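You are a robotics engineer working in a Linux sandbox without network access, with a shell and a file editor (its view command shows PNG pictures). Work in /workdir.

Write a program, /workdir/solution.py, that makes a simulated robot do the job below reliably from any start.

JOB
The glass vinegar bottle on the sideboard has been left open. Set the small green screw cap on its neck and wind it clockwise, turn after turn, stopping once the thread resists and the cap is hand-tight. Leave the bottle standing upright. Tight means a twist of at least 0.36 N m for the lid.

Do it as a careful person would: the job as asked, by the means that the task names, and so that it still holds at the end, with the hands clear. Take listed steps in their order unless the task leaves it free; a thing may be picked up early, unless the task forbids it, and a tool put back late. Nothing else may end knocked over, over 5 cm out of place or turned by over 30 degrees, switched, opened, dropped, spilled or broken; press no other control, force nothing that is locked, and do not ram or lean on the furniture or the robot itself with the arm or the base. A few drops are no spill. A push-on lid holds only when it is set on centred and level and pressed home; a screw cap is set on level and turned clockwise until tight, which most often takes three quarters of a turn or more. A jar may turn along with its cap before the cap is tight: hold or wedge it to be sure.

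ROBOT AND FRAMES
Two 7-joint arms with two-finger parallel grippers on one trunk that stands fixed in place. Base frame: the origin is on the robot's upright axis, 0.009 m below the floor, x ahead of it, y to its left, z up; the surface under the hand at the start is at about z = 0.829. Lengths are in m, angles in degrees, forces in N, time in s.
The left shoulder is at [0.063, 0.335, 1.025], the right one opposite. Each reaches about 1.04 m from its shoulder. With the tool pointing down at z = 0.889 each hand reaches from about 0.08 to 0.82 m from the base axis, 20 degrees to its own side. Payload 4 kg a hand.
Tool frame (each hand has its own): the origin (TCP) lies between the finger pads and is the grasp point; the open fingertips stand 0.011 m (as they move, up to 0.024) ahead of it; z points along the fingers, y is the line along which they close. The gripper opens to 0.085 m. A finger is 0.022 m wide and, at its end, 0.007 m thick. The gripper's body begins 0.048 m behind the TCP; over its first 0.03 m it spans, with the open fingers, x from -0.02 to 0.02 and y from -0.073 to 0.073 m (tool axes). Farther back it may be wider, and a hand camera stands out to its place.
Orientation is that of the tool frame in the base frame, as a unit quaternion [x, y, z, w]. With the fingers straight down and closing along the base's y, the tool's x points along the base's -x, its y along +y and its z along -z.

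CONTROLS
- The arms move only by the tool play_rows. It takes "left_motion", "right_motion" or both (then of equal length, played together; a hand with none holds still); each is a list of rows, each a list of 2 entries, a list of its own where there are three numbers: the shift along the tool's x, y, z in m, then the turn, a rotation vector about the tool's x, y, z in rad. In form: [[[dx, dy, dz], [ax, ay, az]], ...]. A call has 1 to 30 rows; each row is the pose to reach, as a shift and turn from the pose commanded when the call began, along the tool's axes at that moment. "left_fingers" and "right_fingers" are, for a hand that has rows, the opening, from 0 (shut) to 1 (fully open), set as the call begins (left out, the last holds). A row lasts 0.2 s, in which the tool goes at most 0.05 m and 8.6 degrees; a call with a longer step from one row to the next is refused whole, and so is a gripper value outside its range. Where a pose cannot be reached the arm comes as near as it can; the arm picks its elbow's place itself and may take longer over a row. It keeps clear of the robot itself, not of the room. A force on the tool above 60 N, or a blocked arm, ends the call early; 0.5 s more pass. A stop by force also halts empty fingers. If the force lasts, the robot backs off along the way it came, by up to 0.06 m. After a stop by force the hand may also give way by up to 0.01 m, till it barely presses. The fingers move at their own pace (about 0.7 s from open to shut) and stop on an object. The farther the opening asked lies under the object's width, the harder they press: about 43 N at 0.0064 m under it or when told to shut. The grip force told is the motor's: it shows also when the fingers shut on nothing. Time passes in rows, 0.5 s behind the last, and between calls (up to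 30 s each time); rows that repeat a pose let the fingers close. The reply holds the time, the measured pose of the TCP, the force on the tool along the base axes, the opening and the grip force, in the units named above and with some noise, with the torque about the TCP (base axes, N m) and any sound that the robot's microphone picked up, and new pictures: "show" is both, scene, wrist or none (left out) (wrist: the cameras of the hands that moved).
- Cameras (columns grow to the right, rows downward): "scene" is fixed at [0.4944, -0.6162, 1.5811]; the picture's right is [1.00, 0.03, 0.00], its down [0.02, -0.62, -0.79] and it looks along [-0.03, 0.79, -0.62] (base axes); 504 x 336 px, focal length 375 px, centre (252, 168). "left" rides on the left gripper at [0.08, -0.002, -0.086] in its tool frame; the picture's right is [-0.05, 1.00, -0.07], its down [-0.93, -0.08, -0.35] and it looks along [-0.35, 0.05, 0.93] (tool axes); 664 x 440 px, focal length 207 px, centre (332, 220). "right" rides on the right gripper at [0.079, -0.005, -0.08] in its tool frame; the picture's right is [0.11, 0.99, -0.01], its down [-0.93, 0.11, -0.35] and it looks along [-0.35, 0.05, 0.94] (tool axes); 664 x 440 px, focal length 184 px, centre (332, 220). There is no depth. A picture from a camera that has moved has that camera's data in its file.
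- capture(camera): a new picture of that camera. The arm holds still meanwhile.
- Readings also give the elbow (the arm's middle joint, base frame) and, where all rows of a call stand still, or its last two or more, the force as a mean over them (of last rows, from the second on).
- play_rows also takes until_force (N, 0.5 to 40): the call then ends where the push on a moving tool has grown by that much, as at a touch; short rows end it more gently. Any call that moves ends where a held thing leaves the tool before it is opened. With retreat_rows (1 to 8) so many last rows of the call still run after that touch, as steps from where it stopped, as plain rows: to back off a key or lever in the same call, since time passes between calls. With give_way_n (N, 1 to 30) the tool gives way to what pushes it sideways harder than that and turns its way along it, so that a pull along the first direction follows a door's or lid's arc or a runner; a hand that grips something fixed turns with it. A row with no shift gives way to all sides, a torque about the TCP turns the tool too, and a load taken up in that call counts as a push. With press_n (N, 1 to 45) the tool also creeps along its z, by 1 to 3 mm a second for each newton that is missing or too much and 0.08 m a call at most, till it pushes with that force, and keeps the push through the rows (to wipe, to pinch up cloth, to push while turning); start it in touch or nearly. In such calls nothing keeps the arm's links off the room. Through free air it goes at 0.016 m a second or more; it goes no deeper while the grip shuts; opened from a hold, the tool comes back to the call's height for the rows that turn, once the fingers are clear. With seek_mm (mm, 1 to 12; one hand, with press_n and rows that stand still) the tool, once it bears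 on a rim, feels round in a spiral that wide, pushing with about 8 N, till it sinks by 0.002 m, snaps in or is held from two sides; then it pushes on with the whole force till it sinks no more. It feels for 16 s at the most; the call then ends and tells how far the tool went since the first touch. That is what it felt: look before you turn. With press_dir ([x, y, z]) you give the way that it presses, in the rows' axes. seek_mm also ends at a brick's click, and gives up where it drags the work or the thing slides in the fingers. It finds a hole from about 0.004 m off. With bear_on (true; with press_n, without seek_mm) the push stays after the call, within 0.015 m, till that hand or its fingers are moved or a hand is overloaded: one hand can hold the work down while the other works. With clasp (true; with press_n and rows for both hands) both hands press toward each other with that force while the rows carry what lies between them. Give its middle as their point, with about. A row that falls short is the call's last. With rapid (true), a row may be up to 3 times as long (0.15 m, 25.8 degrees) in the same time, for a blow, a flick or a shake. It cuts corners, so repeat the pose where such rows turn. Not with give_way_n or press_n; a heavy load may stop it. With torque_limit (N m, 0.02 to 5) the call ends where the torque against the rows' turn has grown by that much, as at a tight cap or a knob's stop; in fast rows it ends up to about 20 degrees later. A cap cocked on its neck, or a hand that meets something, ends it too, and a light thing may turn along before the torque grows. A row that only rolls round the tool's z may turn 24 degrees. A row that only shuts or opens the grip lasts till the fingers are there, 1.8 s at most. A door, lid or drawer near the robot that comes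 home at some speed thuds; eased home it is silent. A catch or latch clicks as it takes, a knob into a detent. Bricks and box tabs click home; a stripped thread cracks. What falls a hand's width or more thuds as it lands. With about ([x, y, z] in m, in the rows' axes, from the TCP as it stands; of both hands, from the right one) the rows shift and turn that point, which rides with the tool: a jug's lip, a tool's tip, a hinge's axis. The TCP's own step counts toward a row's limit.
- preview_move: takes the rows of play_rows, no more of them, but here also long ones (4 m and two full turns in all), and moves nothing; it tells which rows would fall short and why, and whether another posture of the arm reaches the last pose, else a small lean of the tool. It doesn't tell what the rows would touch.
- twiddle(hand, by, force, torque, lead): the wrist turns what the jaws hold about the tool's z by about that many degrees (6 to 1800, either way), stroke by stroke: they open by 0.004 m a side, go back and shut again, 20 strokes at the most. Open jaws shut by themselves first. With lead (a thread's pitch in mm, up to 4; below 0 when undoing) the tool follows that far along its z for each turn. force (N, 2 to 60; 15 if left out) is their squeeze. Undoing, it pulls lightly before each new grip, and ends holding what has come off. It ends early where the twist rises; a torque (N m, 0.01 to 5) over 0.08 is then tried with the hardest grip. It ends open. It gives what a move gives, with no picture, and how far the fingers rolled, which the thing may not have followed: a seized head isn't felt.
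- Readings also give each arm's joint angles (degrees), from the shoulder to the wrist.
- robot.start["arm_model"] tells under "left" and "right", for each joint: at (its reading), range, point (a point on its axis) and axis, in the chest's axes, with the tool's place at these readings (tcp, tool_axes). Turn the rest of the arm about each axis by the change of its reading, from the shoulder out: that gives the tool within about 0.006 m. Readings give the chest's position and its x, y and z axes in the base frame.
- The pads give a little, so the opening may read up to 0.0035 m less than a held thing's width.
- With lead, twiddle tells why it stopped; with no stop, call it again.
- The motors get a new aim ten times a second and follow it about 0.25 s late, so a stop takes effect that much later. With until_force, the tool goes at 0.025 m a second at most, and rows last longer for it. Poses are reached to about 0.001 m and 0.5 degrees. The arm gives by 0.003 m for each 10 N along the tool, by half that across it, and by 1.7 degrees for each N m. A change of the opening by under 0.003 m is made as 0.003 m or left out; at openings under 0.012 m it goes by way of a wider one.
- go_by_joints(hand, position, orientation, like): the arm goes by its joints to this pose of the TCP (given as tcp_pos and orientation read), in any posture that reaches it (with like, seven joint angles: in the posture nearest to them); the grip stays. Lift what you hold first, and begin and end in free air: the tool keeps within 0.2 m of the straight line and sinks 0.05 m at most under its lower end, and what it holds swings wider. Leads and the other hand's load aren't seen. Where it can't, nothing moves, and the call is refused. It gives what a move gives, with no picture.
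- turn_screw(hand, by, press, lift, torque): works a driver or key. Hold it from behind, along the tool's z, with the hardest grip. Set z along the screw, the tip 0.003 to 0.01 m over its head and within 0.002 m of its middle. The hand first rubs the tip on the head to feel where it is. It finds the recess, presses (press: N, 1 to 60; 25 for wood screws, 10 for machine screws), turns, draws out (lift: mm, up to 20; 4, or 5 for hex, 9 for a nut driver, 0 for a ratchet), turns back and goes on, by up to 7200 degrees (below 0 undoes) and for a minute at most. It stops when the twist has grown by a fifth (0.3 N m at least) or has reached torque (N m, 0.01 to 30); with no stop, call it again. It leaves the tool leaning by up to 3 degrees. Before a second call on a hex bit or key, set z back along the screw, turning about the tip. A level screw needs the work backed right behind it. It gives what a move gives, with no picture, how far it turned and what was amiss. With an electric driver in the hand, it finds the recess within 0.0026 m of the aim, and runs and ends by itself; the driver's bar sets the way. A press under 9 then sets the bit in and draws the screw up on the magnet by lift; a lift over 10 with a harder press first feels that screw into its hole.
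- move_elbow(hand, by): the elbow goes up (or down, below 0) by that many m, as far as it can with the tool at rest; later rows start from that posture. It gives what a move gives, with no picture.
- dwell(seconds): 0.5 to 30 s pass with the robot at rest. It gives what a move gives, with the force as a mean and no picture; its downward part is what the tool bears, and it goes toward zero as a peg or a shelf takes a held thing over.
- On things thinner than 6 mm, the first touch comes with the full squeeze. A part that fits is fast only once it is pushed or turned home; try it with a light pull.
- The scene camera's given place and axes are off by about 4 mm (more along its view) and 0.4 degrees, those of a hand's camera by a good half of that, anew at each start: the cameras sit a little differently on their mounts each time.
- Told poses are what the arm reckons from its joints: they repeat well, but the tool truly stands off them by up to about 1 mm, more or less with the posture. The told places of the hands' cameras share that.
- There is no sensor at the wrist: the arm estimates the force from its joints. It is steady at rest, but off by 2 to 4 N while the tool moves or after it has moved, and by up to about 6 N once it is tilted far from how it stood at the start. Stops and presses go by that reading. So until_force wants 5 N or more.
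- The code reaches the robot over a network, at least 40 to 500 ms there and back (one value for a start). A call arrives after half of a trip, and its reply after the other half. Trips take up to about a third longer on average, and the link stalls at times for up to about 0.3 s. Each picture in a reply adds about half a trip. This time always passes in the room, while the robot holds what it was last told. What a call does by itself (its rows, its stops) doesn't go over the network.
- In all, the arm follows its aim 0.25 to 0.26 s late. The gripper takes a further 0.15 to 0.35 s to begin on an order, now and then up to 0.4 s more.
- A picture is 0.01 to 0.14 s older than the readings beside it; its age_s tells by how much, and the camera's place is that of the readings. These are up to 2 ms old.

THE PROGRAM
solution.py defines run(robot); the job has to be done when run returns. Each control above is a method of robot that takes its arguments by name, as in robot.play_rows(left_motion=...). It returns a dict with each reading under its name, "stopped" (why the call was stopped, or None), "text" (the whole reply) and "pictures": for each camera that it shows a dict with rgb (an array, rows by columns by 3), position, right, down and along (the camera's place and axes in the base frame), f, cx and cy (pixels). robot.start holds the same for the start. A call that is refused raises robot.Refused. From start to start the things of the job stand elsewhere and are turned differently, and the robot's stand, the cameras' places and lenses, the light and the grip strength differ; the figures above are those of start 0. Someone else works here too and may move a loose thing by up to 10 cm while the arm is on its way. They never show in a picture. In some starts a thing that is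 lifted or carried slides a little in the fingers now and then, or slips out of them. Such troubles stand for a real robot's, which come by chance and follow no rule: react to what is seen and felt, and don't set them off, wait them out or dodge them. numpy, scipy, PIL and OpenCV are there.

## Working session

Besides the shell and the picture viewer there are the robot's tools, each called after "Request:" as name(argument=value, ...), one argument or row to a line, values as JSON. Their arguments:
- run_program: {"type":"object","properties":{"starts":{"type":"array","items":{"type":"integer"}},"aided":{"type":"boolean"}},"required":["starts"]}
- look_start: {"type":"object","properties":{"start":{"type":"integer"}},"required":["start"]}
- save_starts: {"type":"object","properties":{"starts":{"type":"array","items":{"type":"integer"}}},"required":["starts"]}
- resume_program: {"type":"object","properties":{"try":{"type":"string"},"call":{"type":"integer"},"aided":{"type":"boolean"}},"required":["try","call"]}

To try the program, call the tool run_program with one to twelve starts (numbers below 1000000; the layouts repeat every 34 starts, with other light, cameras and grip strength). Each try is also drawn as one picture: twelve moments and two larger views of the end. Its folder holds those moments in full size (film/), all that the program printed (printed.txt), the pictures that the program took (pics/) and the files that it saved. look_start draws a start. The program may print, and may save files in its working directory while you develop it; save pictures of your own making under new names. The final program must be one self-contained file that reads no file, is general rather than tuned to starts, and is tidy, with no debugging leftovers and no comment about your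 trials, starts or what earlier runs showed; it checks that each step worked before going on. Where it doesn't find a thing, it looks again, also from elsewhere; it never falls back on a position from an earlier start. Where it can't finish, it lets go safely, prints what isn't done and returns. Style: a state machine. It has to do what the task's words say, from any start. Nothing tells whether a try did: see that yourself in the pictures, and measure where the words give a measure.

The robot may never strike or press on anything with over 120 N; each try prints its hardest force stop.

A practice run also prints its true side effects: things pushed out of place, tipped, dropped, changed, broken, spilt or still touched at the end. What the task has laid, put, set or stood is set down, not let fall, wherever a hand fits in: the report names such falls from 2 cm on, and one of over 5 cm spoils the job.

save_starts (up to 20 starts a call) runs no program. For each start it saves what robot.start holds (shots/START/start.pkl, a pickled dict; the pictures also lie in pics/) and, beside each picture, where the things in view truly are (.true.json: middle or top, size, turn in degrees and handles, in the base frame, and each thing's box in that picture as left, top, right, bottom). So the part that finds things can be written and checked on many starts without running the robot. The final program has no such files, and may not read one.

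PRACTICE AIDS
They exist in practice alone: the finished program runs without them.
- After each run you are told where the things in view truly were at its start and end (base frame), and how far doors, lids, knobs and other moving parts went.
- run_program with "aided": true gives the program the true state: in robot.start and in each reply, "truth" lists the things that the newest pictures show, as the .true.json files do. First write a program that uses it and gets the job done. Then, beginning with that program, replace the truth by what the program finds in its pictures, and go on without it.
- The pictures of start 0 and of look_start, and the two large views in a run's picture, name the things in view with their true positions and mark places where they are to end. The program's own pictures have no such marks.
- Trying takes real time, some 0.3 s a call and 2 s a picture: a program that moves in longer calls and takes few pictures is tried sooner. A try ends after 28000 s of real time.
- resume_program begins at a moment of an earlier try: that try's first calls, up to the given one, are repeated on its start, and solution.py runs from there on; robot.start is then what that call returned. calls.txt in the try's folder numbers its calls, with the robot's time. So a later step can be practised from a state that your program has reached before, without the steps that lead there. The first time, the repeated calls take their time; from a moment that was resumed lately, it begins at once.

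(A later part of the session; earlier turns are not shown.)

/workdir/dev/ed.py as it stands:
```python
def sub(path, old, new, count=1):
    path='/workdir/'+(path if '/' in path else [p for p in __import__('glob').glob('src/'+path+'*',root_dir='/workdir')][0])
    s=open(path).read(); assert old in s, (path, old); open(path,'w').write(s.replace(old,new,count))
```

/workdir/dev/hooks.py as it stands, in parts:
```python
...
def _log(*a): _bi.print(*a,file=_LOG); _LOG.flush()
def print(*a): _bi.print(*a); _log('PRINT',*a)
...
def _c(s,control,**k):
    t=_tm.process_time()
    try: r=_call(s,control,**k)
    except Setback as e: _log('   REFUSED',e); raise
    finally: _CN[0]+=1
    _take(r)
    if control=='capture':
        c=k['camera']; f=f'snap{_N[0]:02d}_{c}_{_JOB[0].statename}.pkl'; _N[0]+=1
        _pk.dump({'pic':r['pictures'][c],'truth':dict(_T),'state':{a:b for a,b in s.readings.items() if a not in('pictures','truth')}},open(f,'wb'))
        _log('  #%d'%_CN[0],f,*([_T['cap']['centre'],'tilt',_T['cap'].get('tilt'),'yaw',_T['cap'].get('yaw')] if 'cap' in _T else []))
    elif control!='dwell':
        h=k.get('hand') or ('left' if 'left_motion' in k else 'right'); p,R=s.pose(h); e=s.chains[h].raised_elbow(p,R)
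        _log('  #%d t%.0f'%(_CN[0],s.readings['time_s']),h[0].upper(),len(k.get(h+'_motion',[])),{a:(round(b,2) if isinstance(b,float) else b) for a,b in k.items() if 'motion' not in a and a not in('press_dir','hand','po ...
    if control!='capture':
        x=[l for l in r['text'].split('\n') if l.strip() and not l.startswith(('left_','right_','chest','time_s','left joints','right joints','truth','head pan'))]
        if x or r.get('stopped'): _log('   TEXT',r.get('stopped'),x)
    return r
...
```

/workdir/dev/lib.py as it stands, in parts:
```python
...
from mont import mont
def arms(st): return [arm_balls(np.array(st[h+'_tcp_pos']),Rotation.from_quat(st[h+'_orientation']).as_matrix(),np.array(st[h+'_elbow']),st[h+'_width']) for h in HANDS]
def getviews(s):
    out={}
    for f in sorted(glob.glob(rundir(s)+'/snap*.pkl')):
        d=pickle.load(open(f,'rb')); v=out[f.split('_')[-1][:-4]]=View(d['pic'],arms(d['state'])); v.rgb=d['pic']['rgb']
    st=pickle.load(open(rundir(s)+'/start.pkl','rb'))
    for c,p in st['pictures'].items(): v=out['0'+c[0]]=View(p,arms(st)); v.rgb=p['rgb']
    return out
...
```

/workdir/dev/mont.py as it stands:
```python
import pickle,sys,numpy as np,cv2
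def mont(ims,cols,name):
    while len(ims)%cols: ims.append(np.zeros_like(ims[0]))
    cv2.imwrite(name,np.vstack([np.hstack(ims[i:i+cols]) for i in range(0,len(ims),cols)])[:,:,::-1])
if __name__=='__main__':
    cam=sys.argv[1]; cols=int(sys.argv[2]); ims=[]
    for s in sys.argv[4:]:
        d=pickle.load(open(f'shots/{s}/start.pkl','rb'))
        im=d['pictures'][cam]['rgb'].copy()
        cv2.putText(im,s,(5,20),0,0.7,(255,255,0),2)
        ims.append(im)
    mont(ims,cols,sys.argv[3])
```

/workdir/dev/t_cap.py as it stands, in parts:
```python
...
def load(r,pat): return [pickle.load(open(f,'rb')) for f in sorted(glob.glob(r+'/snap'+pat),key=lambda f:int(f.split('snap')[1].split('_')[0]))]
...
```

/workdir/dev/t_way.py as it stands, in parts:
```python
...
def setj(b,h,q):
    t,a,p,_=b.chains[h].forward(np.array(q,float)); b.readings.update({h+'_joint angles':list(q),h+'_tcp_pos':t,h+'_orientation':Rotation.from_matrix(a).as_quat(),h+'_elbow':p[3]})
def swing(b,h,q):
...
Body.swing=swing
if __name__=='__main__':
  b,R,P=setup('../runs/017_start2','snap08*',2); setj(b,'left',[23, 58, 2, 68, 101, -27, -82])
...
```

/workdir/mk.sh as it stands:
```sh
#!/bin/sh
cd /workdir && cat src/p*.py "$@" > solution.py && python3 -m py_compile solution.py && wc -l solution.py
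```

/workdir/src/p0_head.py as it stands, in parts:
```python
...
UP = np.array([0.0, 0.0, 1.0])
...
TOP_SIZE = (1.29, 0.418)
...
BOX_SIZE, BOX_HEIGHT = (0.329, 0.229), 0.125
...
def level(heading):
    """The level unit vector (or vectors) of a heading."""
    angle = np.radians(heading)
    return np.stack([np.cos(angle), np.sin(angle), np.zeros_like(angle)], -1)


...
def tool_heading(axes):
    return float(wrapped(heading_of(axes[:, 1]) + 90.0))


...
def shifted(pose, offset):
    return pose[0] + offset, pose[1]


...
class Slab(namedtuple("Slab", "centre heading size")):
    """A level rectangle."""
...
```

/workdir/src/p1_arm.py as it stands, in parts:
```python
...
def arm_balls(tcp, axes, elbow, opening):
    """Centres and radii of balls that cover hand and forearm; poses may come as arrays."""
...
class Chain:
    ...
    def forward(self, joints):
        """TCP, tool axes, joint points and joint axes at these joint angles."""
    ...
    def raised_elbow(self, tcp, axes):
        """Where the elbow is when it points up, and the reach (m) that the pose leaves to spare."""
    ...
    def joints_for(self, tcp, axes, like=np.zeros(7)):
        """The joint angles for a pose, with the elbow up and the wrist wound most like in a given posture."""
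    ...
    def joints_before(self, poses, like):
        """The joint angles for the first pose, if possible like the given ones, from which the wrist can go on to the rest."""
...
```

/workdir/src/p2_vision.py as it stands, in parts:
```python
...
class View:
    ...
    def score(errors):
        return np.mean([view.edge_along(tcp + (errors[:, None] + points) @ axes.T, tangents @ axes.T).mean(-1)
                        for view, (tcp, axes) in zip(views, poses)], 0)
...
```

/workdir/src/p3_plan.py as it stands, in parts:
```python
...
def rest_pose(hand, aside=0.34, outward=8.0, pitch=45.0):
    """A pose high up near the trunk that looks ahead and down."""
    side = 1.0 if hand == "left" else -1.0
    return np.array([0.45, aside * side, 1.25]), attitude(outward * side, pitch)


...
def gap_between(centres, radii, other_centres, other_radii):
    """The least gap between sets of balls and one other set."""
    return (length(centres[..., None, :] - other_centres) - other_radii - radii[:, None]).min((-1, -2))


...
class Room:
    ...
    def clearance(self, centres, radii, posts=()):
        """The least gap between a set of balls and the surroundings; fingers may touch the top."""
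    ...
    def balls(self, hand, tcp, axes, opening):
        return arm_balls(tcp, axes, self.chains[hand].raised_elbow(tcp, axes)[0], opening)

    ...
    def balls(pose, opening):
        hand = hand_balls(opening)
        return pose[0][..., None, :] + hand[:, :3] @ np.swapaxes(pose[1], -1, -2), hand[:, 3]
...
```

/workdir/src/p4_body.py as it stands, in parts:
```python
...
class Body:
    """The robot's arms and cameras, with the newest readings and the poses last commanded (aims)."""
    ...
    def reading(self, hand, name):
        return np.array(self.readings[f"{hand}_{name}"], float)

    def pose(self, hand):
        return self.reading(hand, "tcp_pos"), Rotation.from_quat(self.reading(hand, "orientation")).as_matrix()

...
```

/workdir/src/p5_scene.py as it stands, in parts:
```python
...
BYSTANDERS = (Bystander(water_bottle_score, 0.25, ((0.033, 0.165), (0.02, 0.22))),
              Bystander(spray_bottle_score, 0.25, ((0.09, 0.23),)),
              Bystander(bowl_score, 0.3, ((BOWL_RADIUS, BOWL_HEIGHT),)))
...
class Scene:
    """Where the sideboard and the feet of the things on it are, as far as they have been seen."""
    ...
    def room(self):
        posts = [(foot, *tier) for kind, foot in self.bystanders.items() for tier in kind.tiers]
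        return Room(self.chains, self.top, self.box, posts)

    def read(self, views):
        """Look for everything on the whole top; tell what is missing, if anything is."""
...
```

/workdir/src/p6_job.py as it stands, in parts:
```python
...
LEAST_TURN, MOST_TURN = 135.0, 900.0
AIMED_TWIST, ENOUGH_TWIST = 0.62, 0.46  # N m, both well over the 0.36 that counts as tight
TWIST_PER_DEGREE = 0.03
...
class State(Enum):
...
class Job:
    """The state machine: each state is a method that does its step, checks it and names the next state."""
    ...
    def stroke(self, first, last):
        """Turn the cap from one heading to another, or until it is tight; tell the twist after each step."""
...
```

```bash
cd /workdir && python3 - <<'EOF'
import glob,re,pickle,numpy as np
for d in sorted(glob.glob('runs/0[12]*')):
    try: L=open(d+'/log.txt').read()
    except: continue
    if 'STATE pick_cap' not in L: continue
    A=L.split('STATE pick_cap')
    pre=A[0]+A[1].split('STATE')[0]
    P=np.array([eval(x) for x in re.findall(r'\.pkl (\[[^]]*\])',pre)])
    mv=[l.strip()[:100] for l in L.split('\n') if 'TRUTH moved' in l and 'moved bottle' not in l]
    b=[l.strip()[:100] for l in L.split('STATE move_bottle')[0].split('STATE seat_cap')[0].split('\n') if 'moved bottle' in l]
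    if len(P) and (np.ptp(P,axis=0).max()>0.003 or mv or b): print(d,np.ptp(P,axis=0).round(3),mv[:2],b[:1])
EOF
PYTHONPATH=dev python3 - <<'EOF'
from ed import sub
sub('p6','''        while self.turned < MOST_TURN:
            twists = self.stroke(*self.work.stroke)
            if twists[-1] > AIMED_TWIST or min(twists[-4:]) > ENOUGH_TWIST:
                if self.turned < LEAST_TURN:
                    break
                self.twist = twists[-1]
                return State.LET_GO
        print(f"WIND: the thread {'jams' if self.turned < LEAST_TURN else 'does not take hold'}")
        self.setbacks += 1
''','''        while self.turned < MOST_TURN and not self.tight:
            twists = self.stroke(*self.work.stroke)
            self.twist = twists[-1] if twists[-1] > AIMED_TWIST else min(twists[-4:])
        if self.turned >= LEAST_TURN and self.twist > FELT_TWIST:
            return State.LET_GO
        print(f"WIND: the thread {'jams' if self.tight else 'does not take hold'}")
        self.setbacks, self.twist = self.setbacks + 1, 0.0
''')
sub('p6','''TWIST_PER_DEGREE = 0.03
''','''FELT_TWIST, TWIST_PER_DEGREE = 0.2, 0.03
''')
EOF
cat > dev/flip.py <<'EOF'

_FL=[True]; _cl=cap_lie
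def cap_lie(*a):
    c,ax,m=_cl(*a)
    return c,(-ax if _FL[0] else ax),m
_pc=Job.pick_cap; _mc=Job.move_cap; _MC=[0]
def _mc2(s):
    _MC[0]+=1
    return _mc(s)
def _pc2(s):
    if _MC[0] and _FL[0]: _FL[0]=False; _log('FLIP OFF')
    return _pc(s)
Job.pick_cap=_pc2; Job.move_cap=_mc2
EOF
./mk.sh dev/hooks.py dev/flip.py
```

```text
1634 solution.py
```

Request:
run_program(
  starts=[109],
  aided=true,
)

```text
start 109: the program ran to its end; ended at 231 s after 117 calls; force stops 0; side effects: none; picture: runs/027_start109/film.png
truly, at the start (base frame, m): condiment bottle middle [0.674, 0.16, 0.938], turned -18.0 degrees; lid middle [0.572, 0.275, 1.031], turned 39.0 degrees; cereal bowl middle [0.385, 0.209, 0.855], turned 72.0 degrees; small spray bottle trigger middle [0.528, 0.435, 1.002], turned to -0.0 degrees (shut 0.0, open 20.0); lid middle [0.481, -0.198, 0.83], turned 84.0 degrees; water bottle middle [0.572, 0.275, 0.928], turned 39.0 degrees; small spray bottle middle [0.512, 0.409, 0.934], turned -122.0 degrees
truly, at the end (base frame, m): condiment bottle middle [0.674, 0.16, 0.938], turned -18.0 degrees; lid middle [0.506, -0.117, 0.837], turned 131.0 degrees; top sideboard drawer middle [0.431, -0.102, 0.648], slid to 0.0 (shut 0.0, open 0.308); cereal bowl middle [0.385, 0.209, 0.855], turned 72.0 degrees; box lid middle [0.493, -0.485, 0.928], turned -78.0 degrees; water bottle middle [0.572, 0.275, 0.928], turned 39.0 degrees; lid middle [0.572, 0.275, 1.031], turned 39.0 degrees
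truly, parts that move: small spray bottle trigger turns from 0 (shut) to 20 (open) degrees: -0 at the start, -0 to -0 on the way, -0 at the end; top sideboard drawer slides from 0 (shut) to 308 (open) mm: 0 at the start, 0 to 0 on the way, 0 at the end; middle sideboard drawer slides from 0 (shut) to 308 (open) mm: 0 at the start, 0 to 0 on the way, 0 at the end
MOVE_CAP: there is no free way for the left arm
SURVEY: there is no free way for the left arm
SURVEY: there is no free way for the left arm
SURVEY: there is no free way for the left arm
SURVEY: there is no free way for the left arm
SURVEY: there is no free way for the left arm
SURVEY: there is no free way for the left arm
SURVEY: there is no free way for the left arm
SURVEY: there is no free way for the left arm
REST: there is no free way for the left arm
REST: there is no free way for the left arm
REST: there is no free way for the left arm
Not done: the cap is not on the bottle.
```

```bash
cd /workdir && dev/lg 027_start109 'STATE plan' 200 | grep -vE '^  #[0-9]+ t[0-9]+ [LR] [0-9]+  |cpu|find_cap|fit_cap' | cut -c1-165 | head -60
```

```text
STATE plan #14
  > plan State.PICK_CAP room 31 pick L-50/55/0 hold R30/20/75 stroke 10..-35
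STATE pick_cap #14
  #15 t47 L 1 {'left': 0.59} [0.5567,0.19,1.1446] hd -14.9 p 44.9 w 50.5 F [3.0,-1.3,0.0] elb 7 sp 147 [30,-1,14,106,2,30,-3]
  #17 snap06_left_pick_cap.pkl [0.481,-0.198,0.83] tilt 0 yaw 84.0
  > cap_lie [0.4813,-0.1973,0.8328] axis [0.0,0.0,1.0] misfit 0.18 err [0.3,0.7,2.8]
STATE plan #17
  > plan State.MOVE_CAP room 31 pick L-50/55/0 hold R30/20/75 stroke 10..-35
STATE move_cap #17
  > plan_cap_move room 33 L20/30/0 [0.481,-0.197,0.824] -> L40/122/0 [0.501,-0.109,0.824]
  #18 t52 L 1 {'left': 0.59} [0.4599,-0.1724,0.931] hd -50.0 p 55.0 w 50.5 F [2.1,-0.7,1.1] elb 8 sp 184 [51,32,-1,98,6,16,-7]
  #21 snap07_left_move_cap.pkl [0.481,-0.198,0.83] tilt 0 yaw 84.0
  > cap_lie [0.4811,-0.197,0.8328] axis [0.0,0.0,1.0] misfit 0.17 err [0.1,1.0,2.8]
  #23 snap08_left_move_cap.pkl [0.481,-0.198,0.83] tilt 0 yaw 84.0
  > cap_lie [0.4812,-0.1969,0.8328] axis [0.0,0.0,1.0] misfit 0.20 err [0.2,1.1,2.8]
  > touch_down 0.8412 (10.1 under)
  > touch err 0.6
  > cap_lie [0.4818,-0.1967,0.8306] axis [0.0,0.0,1.0] misfit 0.20 err [0.8,1.3,0.6]
  #32 t74 L 1 {'left': 0.0} [0.4704,-0.2001,0.8444] hd 19.9 p 30.3 w 31.7 F [2.7,-0.3,-0.8] elb 2 sp 62 [77,67,3,59,60,75,-123]
  > touch_down 0.8481 (5.1 under)
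  #42 t90 L 1 {'left': 0.59} [0.5118,-0.0996,0.848] hd 40.1 p 58.0 w 50.5 F [-0.4,-0.3,1.5] elb 93 sp 51 [17,67,-38,49,3,79,-78]
STATE plan #43
  > plan State.MOVE_CAP room 31 pick L-50/55/0 hold R30/20/75 stroke 10..-35
STATE move_cap #43
  > plan_cap_move room 36 L40/30/0 [0.501,-0.109,0.822] -> L40/122/0 [0.501,-0.109,0.822]
  #44 t93 L 1 {'left': 0.59} [0.5121,-0.0995,0.8929] hd 40.1 p 58.0 w 50.5 F [-0.3,-0.2,0.6] elb 88 sp 41 [18,64,-38,46,2,84,-79]
  #47 snap09_left_move_cap.pkl [0.501,-0.109,0.837] tilt 90 yaw 130.0
  > cap_lie [0.5015,-0.1083,0.8374] axis [0.78,0.63,0.0] misfit 0.14 err [0.5,0.7,0.4]
  #49 snap10_left_move_cap.pkl [0.501,-0.109,0.837] tilt 90 yaw 130.0
  > cap_lie [0.5012,-0.1084,0.8374] axis [0.78,0.63,0.0] misfit 0.17 err [0.2,0.6,0.4]
  #51 t108 L 1 {'left': 0.0} [0.493,-0.1162,0.8435] hd 39.9 p 30.2 w 31.4 F [2.5,-1.2,0.8] elb 1 sp 39 [71,70,3,53,52,87,-127]
  > touch_down 0.8474 (3.0 under)
  #60 t122 L 1 {'left': 0.59} [0.5057,-0.1047,0.8477] hd 40.3 p 58.2 w 50.5 F [0.9,-0.2,1.0] elb 98 sp 54 [17,66,-38,50,4,77,-78]
STATE plan #61
  > plan State.PICK_CAP room 31 pick L-45/55/0 hold R30/20/75 stroke 10..-35
FLIP OFF
STATE pick_cap #61
  #62 t125 L 1 {'left': 0.59} [0.5051,-0.1051,0.893] hd 40.1 p 58.1 w 50.5 F [-1.3,-0.6,0.0] elb 92 sp 44 [18,63,-38,48,2,82,-80]
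  #65 snap11_left_pick_cap.pkl [0.501,-0.109,0.838] tilt 179 yaw 154.0
  > cap_lie [0.5009,-0.1083,0.8306] axis [-0.0,-0.0,-1.0] misfit 0.18 err [-0.1,0.7,-7.4]
STATE plan #65
  > plan State.MOVE_CAP room 31 pick L-45/55/0 hold R30/20/75 stroke 10..-35
STATE move_cap #65
  > plan_cap_move room 36 L40/30/0 [0.501,-0.108,0.822] -> L40/122/0 [0.501,-0.109,0.822]
  #66 t134 L 1 {'left': 0.59} [0.4791,-0.0872,0.9292] hd -45.1 p 55.2 w 50.5 F [3.0,-0.3,1.2] elb 10 sp 154 [43,27,-2,107,2,11,-2]
  #69 snap12_left_move_cap.pkl [0.501,-0.109,0.838] tilt 179 yaw 154.0
  > cap_lie [0.5017,-0.107,0.8306] axis [-0.0,-0.0,-1.0] misfit 0.20 err [0.7,2.0,-7.4]
  #71 snap13_left_move_cap.pkl [0.501,-0.109,0.838] tilt 179 yaw 154.0
  > cap_lie [0.5012,-0.1074,0.8306] axis [-0.0,-0.0,-1.0] misfit 0.29 err [0.2,1.6,-7.4]
  #73 t149 L 1 {'left': 0.0} [0.4914,-0.1146,0.8439] hd 39.9 p 30.2 w 31.7 F [1.6,-0.6,0.9] elb 1 sp 39 [71,70,2,54,53,87,-127]
  > touch_down 0.8474 (6.0 under)
  #83 t164 L 1 {'left': 0.59} [0.5104,-0.1002,0.8472] hd 39.9 p 57.9 w 50.5 F [-0.3,-0.4,1.2] elb 96 sp 52 [17,67,-39,49,4,78,-78]
STATE plan #84
  > plan State.MOVE_CAP room 31 pick L-45/55/0 hold R30/20/75 stroke 10..-35
STATE move_cap #84
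  > plan_cap_move room 36 L40/30/0 [0.501,-0.109,0.822] -> L40/122/0 [0.501,-0.109,0.822]
  #85 t167 L 1 {'left': 0.59} [0.5101,-0.1011,0.8922] hd 39.7 p 57.9 w 50.5 F [-1.4,-0.5,-0.2] elb 91 sp 42 [17,64,-39,46,3,83,-79]
  #88 snap14_left_move_cap.pkl [0.503,-0.112,0.837] tilt 90 yaw 130.0
  > cap_lie [0.5048,-0.1099,0.8374] axis [0.77,0.63,0.0] misfit 0.41 err [1.8,2.1,0.4]
  #90 snap15_left_move_cap.pkl [0.503,-0.112,0.837] tilt 90 yaw 130.0
```

View /workdir/runs/027_start109/film.png

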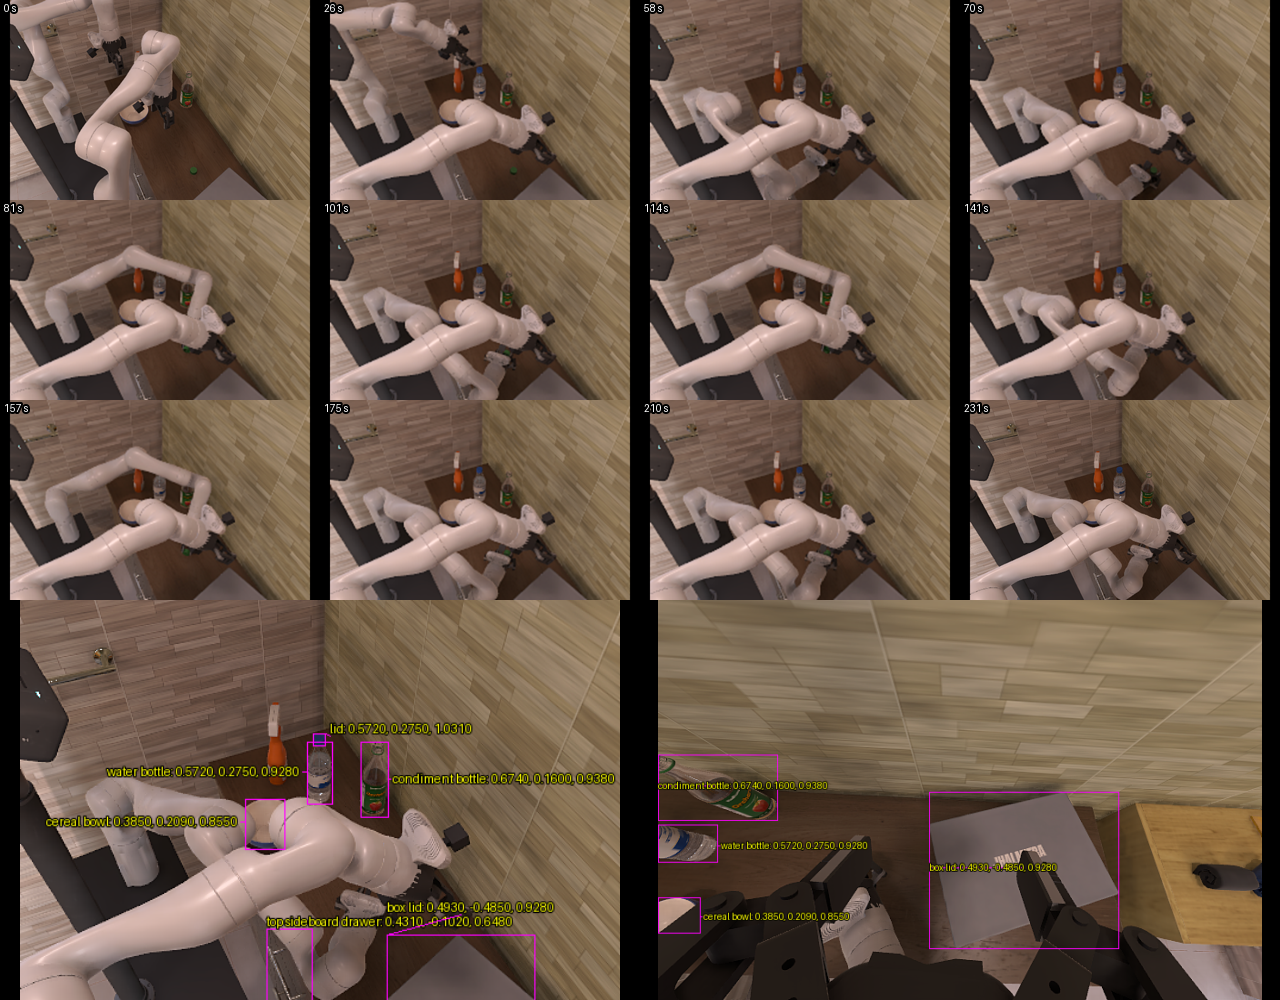

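```bash
cd /workdir && dev/lg 027_start109 '#76 ' 44 | grep -vE 'cpu|find_cap|fit_cap' | cut -c1-165
```

```text
  #76 t155 L 15  [0.5109,-0.1,0.8799] hd 39.9 p 57.9 w 31.7 F [0.0,0.9,0.9] elb 91 sp 45 [17,64,-38,47,2,82,-78]
  #77 t157 L 7  [0.5108,-0.1,0.8514] hd 39.9 p 58.1 w 31.7 F [-0.7,-0.8,1.3] elb 96 sp 51 [17,66,-39,49,4,79,-78]
  #78 t158 L 2  [0.5106,-0.1002,0.849] hd 39.7 p 57.9 w 31.7 F [-1.0,-0.1,1.0] elb 96 sp 51 [17,67,-39,49,4,79,-78]
  #79 t159 L 2  [0.5107,-0.1,0.8474] hd 39.9 p 58.1 w 31.7 F [-2.0,-0.7,0.9] elb 97 sp 52 [17,67,-39,49,4,78,-78]
  #80 t160 L 2  [0.5108,-0.1,0.8474] hd 39.7 p 57.9 w 31.7 F [-2.7,0.5,3.8] elb 96 sp 51 [17,67,-39,49,4,78,-78]
  #81 t162 L 3  [0.5108,-0.1003,0.8493] hd 39.9 p 58.1 w 31.7 F [-1.1,-0.9,0.7] elb 96 sp 51 [17,67,-39,49,4,79,-78]
  > touch_down 0.8474 (6.0 under)
  #82 t163 L 1  [0.5104,-0.1002,0.8472] hd 39.7 p 57.9 w 31.7 F [-0.4,-0.5,1.7] elb 96 sp 51 [17,67,-39,49,4,78,-78]
  #83 t164 L 1 {'left': 0.59} [0.5104,-0.1002,0.8472] hd 39.9 p 57.9 w 50.5 F [-0.3,-0.4,1.2] elb 96 sp 52 [17,67,-39,49,4,78,-78]
  #84 t166 L 6  [0.51,-0.1011,0.8924] hd 39.8 p 58.1 w 50.5 F [-1.4,-0.5,-0.2] elb 91 sp 42 [17,64,-39,46,3,83,-79]
STATE plan #84
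  > plan State.MOVE_CAP room 31 pick L-45/55/0 hold R30/20/75 stroke 10..-35
STATE move_cap #84
  > plan_cap_move room 36 L40/30/0 [0.501,-0.109,0.822] -> L40/122/0 [0.501,-0.109,0.822]
  #85 t167 L 1 {'left': 0.59} [0.5101,-0.1011,0.8922] hd 39.7 p 57.9 w 50.5 F [-1.4,-0.5,-0.2] elb 91 sp 42 [17,64,-39,46,3,83,-79]
  #86 t170 L 0  [0.4644,-0.1395,1.0122] hd 39.8 p 57.8 w 50.5 F [-0.3,-0.1,0.7] elb 8 sp 23 [34,52,-1,40,-30,96,-76]
  #87 t175 L 0  [0.4582,-0.1436,0.909] hd 39.9 p 29.9 w 50.5 F [2.1,-1.1,0.4] elb 2 sp 23 [74,67,3,47,51,95,-121]
  #88 snap14_left_move_cap.pkl [0.503,-0.112,0.837] tilt 90 yaw 130.0
  > cap_lie [0.5048,-0.1099,0.8374] axis [0.77,0.63,0.0] misfit 0.41 err [1.8,2.1,0.4]
  #89 t177 L 4  [0.4959,-0.1174,0.8783] hd 39.9 p 29.9 w 50.5 F [1.7,0.9,-0.1] elb 1 sp 35 [70,67,2,52,53,89,-124]
  #90 snap15_left_move_cap.pkl [0.503,-0.112,0.837] tilt 90 yaw 130.0
  > cap_lie [0.5034,-0.1098,0.8374] axis [-0.94,0.35,0.0] misfit 0.29 err [0.4,2.2,0.4]
STATE plan #90
  > plan State.MOVE_CAP room 31 pick L-45/55/0 hold R30/20/75 stroke 10..-35
STATE move_cap #90
  > plan_cap_move room 37 L-15/30/0 [0.503,-0.11,0.822] -> L40/122/0 [0.501,-0.109,0.822]
  #91 t179 L 1 {'left': 0.59} [0.4957,-0.1175,0.8784] hd 39.9 p 29.9 w 50.5 F [1.7,1.0,-0.2] elb 1 sp 35 [70,67,2,52,53,89,-124]
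  #92 t183 L 0  [0.4507,-0.0952,0.9086] hd -14.9 p 30.1 w 50.5 F [2.3,-1.0,0.3] elb 17 sp 93 [67,38,-3,119,111,51,-155]
```

```bash
cd /workdir && dev/lg 027_start109 '#93 ' 50 | grep -E 'cap_lie|snap|PRINT|plan_cap' | cut -c1-125; dev/lg 027_start109 '#115 ' 12 | grep -E '^  #'; cd dev; cat crop.py | head -40; python3 crop.py cap 40 5 '../runs/027_start109/snap09*' '../runs/027_start109/snap1*'
```

```text
  #93 snap16_left_move_cap.pkl [0.503,-0.112,0.837] tilt 90 yaw 130.0
  > cap_lie [0.5037,-0.1112,0.8374] axis [-0.77,-0.64,0.0] misfit 0.26 err [0.7,0.8,0.4]
  > plan_cap_move room 33 L40/30/0 [0.504,-0.111,0.822] -> L40/122/0 [0.501,-0.109,0.822]
  #96 snap17_left_move_cap.pkl [0.503,-0.112,0.837] tilt 90 yaw 130.0
  > cap_lie [0.5033,-0.1098,0.8374] axis [-0.94,0.34,0.0] misfit 0.43 err [0.3,2.2,0.4]
  > plan_cap_move room 37 L-15/30/0 [0.503,-0.11,0.822] -> L40/122/0 [0.501,-0.109,0.822]
  #100 snap18_left_move_cap.pkl [0.503,-0.112,0.837] tilt 90 yaw 130.0
  > cap_lie [0.5039,-0.1112,0.8374] axis [-0.77,-0.64,0.0] misfit 0.20 err [0.9,0.8,0.4]
  > plan_cap_move room 33 L40/30/0 [0.504,-0.111,0.822] -> L40/122/0 [0.501,-0.109,0.822]
  #103 snap19_left_move_cap.pkl [0.503,-0.112,0.837] tilt 90 yaw 130.0
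  #115 t228 L 1  [0.4914,-0.1164,0.8446] hd 40.1 p 30.0 w 31.4 F [2.1,-0.4,-0.5] elb 13 sp 38 [69,70,-2,53,-123,-90,51]
  #116 t229 L 1 {'left': 0.59} [0.4914,-0.1164,0.8446] hd 40.1 p 29.9 w 50.5 F [2.2,-0.4,-0.4] elb 13 sp 38 [69,70,-2,53,-123,-90,51]
  #117 t231 L 6  [0.4918,-0.1162,0.8902] hd 40.1 p 30.0 w 50.2 F [2.0,0.6,-1.5] elb 14 sp 34 [69,66,-3,53,-123,-92,54]
import sys,glob
from lib import *
# crop.py what half_m cols files...
what,half,cols=sys.argv[1],float(sys.argv[2]),int(sys.argv[3]); ims=[]
size=min(300,1500//cols//(2 if 'G' in what else 1))
for f in sum([sorted(glob.glob(a)) for a in sys.argv[4:]],[]):
    d=pickle.load(open(f,'rb')); v=View(d['pic'],[]); T=d['truth']
    c=np.array(T['cap']['centre']) if what[:3]=='cap' else np.r_[T['bottle']['centre'][:2],T['bottle']['foot_top_z'][0]+(.22 if what=='neck' else .117)]
    u=v.pixels(c); k=size/2/(v.focal*half/v.depth(c))
    M=np.array([[k,0,size/2-k*u[0]],[0,k,size/2-k*u[1]]]); im=cv2.warpAffine(d['pic']['rgb'],M,(size,size),flags=cv2.INTER_CUBIC)
    if 'G' in what: im=np.hstack([im,np.repeat(cv2.warpAffine(np.clip(128+v.green*300,0,255).astype(np.uint8),M,(size,size),flags=cv2.INTER_CUBIC)[...,None],3,-1)])
    cv2.putText(im,f.split('/')[-2][4:]+' '+f.split('/')[-1][4:12],(3,14),0,0.45,(255,255,0),1); ims.append(im)
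mont(ims,cols,'/workdir/dev/m1.png')
```

View /workdir/dev/m1.png

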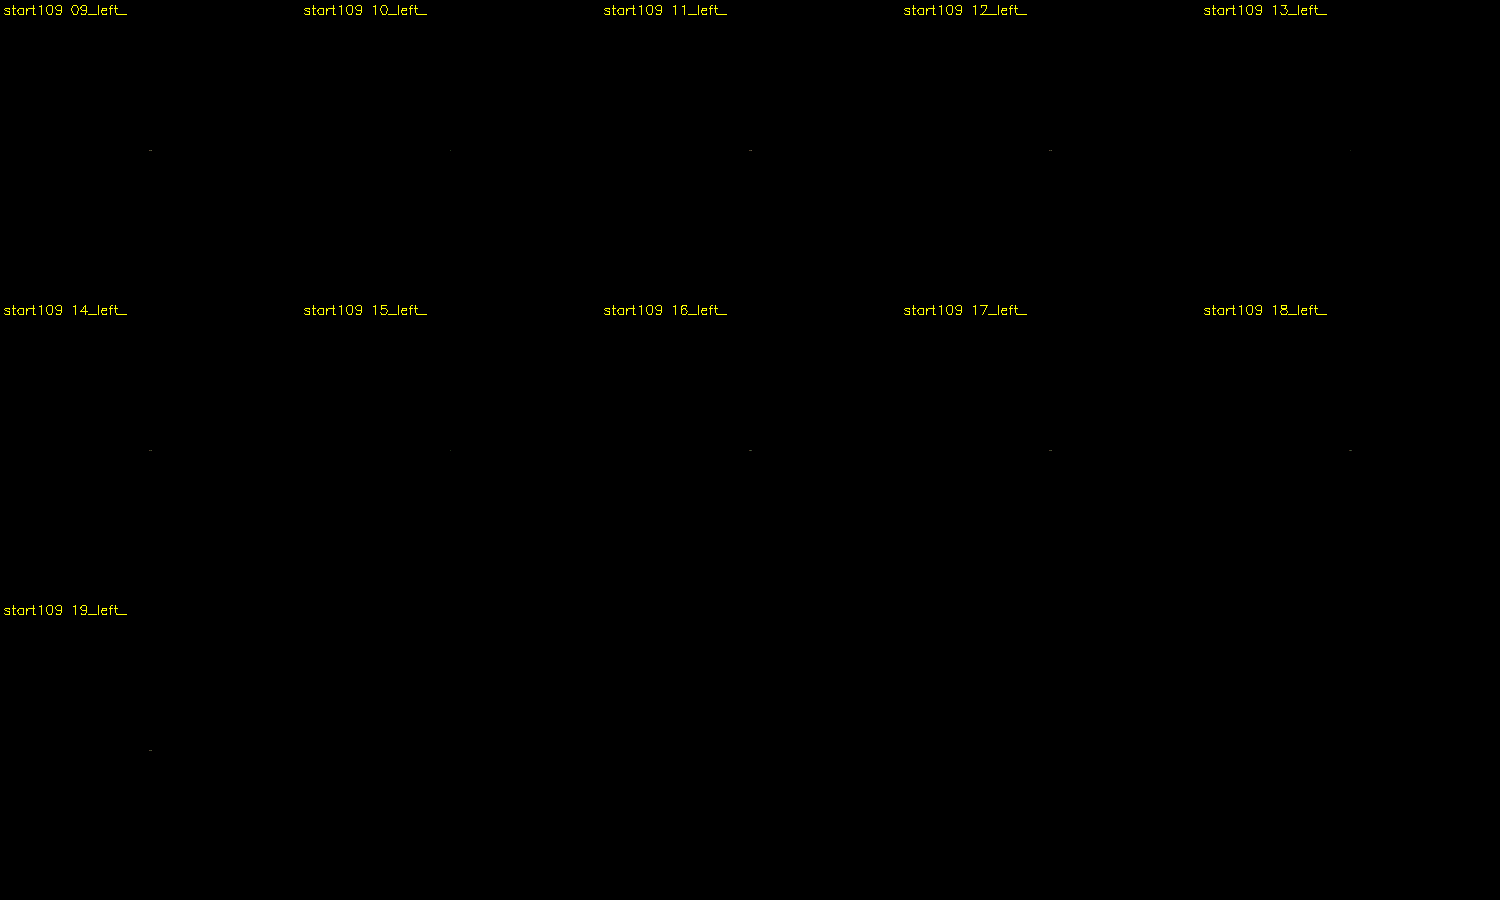

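```bash
cd /workdir && dev/lg 027_start109 '#103 ' 22 | grep -E '^  #|PRINT|cap_lie' | cut -c1-150; cd dev; sed -i 's/size=min(300,1500/size=min(220,1200/' crop.py; python3 crop.py capG 0.03 3 '../runs/027_start109/snap1[034567]*'
```

```text
  #103 snap19_left_move_cap.pkl [0.503,-0.112,0.837] tilt 90 yaw 130.0
  > cap_lie [0.5048,-0.1101,0.8374] axis [0.77,0.63,0.0] misfit 0.41 err [1.8,1.9,0.4]
  #104 t212 L 4  [0.4955,-0.118,0.8783] hd 40.0 p 29.9 w 50.5 F [1.4,-0.2,0.6] elb 14 sp 35 [68,67,-3,52,-122,-92,54]
  #105 snap20_left_move_cap.pkl [0.503,-0.112,0.837] tilt 90 yaw 130.0
  > cap_lie [0.5045,-0.1104,0.8374] axis [0.76,0.65,0.0] misfit 0.41 err [1.5,1.6,0.4]
  #106 t215 L 7  [0.4952,-0.1184,0.8441] hd 39.9 p 30.1 w 50.5 F [1.2,-0.5,-0.5] elb 12 sp 38 [69,70,-2,52,-124,-90,52]
  #107 t216 L 1 {'left': 0.0} [0.4952,-0.1184,0.8442] hd 39.9 p 30.1 w 31.4 F [1.1,-0.5,-0.4] elb 12 sp 38 [69,70,-2,52,-124,-90,52]
  #108 t218 L 4  [0.495,-0.1187,0.8845] hd 40.0 p 30.0 w 31.4 F [1.7,-0.9,-0.7] elb 13 sp 34 [69,67,-3,52,-123,-92,55]
PRINT MOVE_CAP: there is no free way for the left arm
```

View /workdir/dev/m1.png

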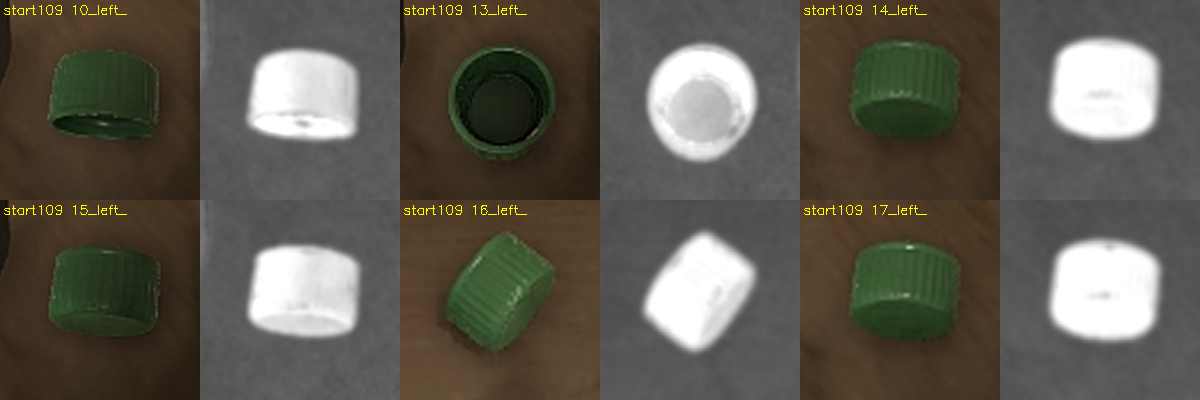

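```bash
cd /workdir/dev && cat lib.py | head -30; cat > trav.py <<'EOF'
import sys,re,glob
from lib import *
class Rob:
    class Refused(Exception): pass
def world(run):
    d='/workdir/runs/'+run; r=Rob(); r.start=pickle.load(open(d+'/start.pkl','rb')); L=open(d+'/log.txt').read()
    b=Body(r); sc=Scene(b.chains)
    S=re.findall(r'find_slab (\[.*\]) (\S+)',L)
    sc.top=Slab(np.array(eval(S[-2][0])),float(S[-2][1]),TOP_SIZE); sc.box=Slab(np.array(eval(S[-1][0])),float(S[-1][1]),BOX_SIZE)
    for k in BYSTANDERS:
        m=re.findall(k.score.__name__+r' n\d+ (\[[^]]*\]) score (\S+)',L)[-1]
        if float(m[1])>k.least: sc.bystanders[k]=np.array(eval(m[0]))
    sc.bottle=np.array(eval(re.findall(r'open_bottle_score n\d+ (\[[^]]*\])',L)[-1]))
    return b,sc
def put(b,h,j,w=0.05):
    j=np.array(j,float); t,a,p,_=b.chains[h].forward(j)
    b.readings.update({h+'_tcp_pos':t,h+'_orientation':Rotation.from_matrix(a).as_quat(),h+'_elbow':p[3],h+'_width':w,h+'_joint angles':j}); b.aims[h]=(t,a)
if __name__=='__main__':
    b,sc=world('027_start109'); room=sc.room()
    put(b,'right',b.chains['right'].joints_for(*rest_pose('right')),.085); put(b,'left',[69,66,-3,53,-123,-92,54])
    c,r=b.balls('left'); print(room.clearance(c,r),gap_between(c,r,*b.balls('right')),(c[:,2]-r).min()-sc.height)
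    ch=b.chains['left']; now=b.reading('left','joint angles'); pose=b.pose('left')
    print(ch.joints_before([rest_pose('left')],now).round())
    rise=sc.height+.31-pose[0][2]
    for part,back in ((0.5, 0), (1, 0), (0.5, 0.06), (1, 0.1), (1.5, 0.05)):
        st=shifted(pose,part*rise*UP-back*level(tool_heading(pose[1]))); j=ch.joints_for(*st,now); t,a,p,_=ch.forward(j); c,r=arm_balls(t,a,p[3],.05)
        print(j.round(),'%.3f %.3f %.3f'%(ch.raised_elbow(*st)[1],room.clearance(c,r),gap_between(c,r,*b.balls('right'))))
EOF
python3 trav.py
```

```text
import glob
exec(''.join(open(f).read() for f in sorted(glob.glob('/workdir/src/p*.py'))))
import pickle,json,time
from data import LAY,rundir
from mont import mont
def arms(st): return [arm_balls(np.array(st[h+'_tcp_pos']),Rotation.from_quat(st[h+'_orientation']).as_matrix(),np.array(st[h+'_elbow']),st[h+'_width']) for h in HANDS]
def getviews(s):
    out={}
    for f in sorted(glob.glob(rundir(s)+'/snap*.pkl')):
        d=pickle.load(open(f,'rb')); v=out[f.split('_')[-1][:-4]]=View(d['pic'],arms(d['state'])); v.rgb=d['pic']['rgb']
    st=pickle.load(open(rundir(s)+'/start.pkl','rb'))
    for c,p in st['pictures'].items(): v=out['0'+c[0]]=View(p,arms(st)); v.rgb=p['rgb']
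    return out
def trueroom(s):
    W=pickle.load(open('/workdir/dev/worlds.pkl','rb'))[s]; T=LAY[s]; z=T['bottle']['foot_top_z'][0]
    st=pickle.load(open(rundir(s)+'/start.pkl','rb'))
    ch={h:Chain(st['arm_model'][h],np.array(st['chest position'])) for h in HANDS}
    P={n:np.r_[T[n]['centre'][:2] if n in T else W[n][:2],z] for n in ('cap','bottle','water','spray','bowl')}
    top=Slab(*W['top']); top=top._replace(centre=P['cap']+0.09*level(top.heading)-0.01*level(top.heading+90))
    box=Slab(*W['box']); box=box._replace(centre=np.r_[box.centre[:2],z+.125])
    posts=[(P['spray'],.06,.23),(P['bowl'],.076,.068)]
    if 'water' in T or top.local(P['water'])[0]>.3: posts+=[(P['water'],.033,.165),(P['water'],.02,.22)]
    return Room(ch,top,box,posts),P,st
def g(x): return '%s%d/%d/%d'%(x.hand[0].upper(),x.heading,x.pitch,x.height*1000)
def w(x): return 'room %3.0f pick %s hold %s stroke %d..%d'%(x.room*1000,g(x.pick),g(x.hold),*x.stroke)
0.06242792584800913 0.1781938267918627 0.05045410173106635
[  6. -19.   0. 101.  12.  55. -17.]
[  70.   58.    0.   48. -124.  -99.   66.] 0.018 0.131 0.069
[  70.   55.    0.   31. -120. -109.   83.] -0.003 0.186 -0.001
[  75.   62.    0.   38. -125. -106.   68.] 0.005 0.110 0.092
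[  78.   77.    0.    2. -108. -117.  107.] -0.031 0.122 0.061
[  75.  104.    0.    2.  -76. -117.  171.] -0.053 -0.010 0.261
```

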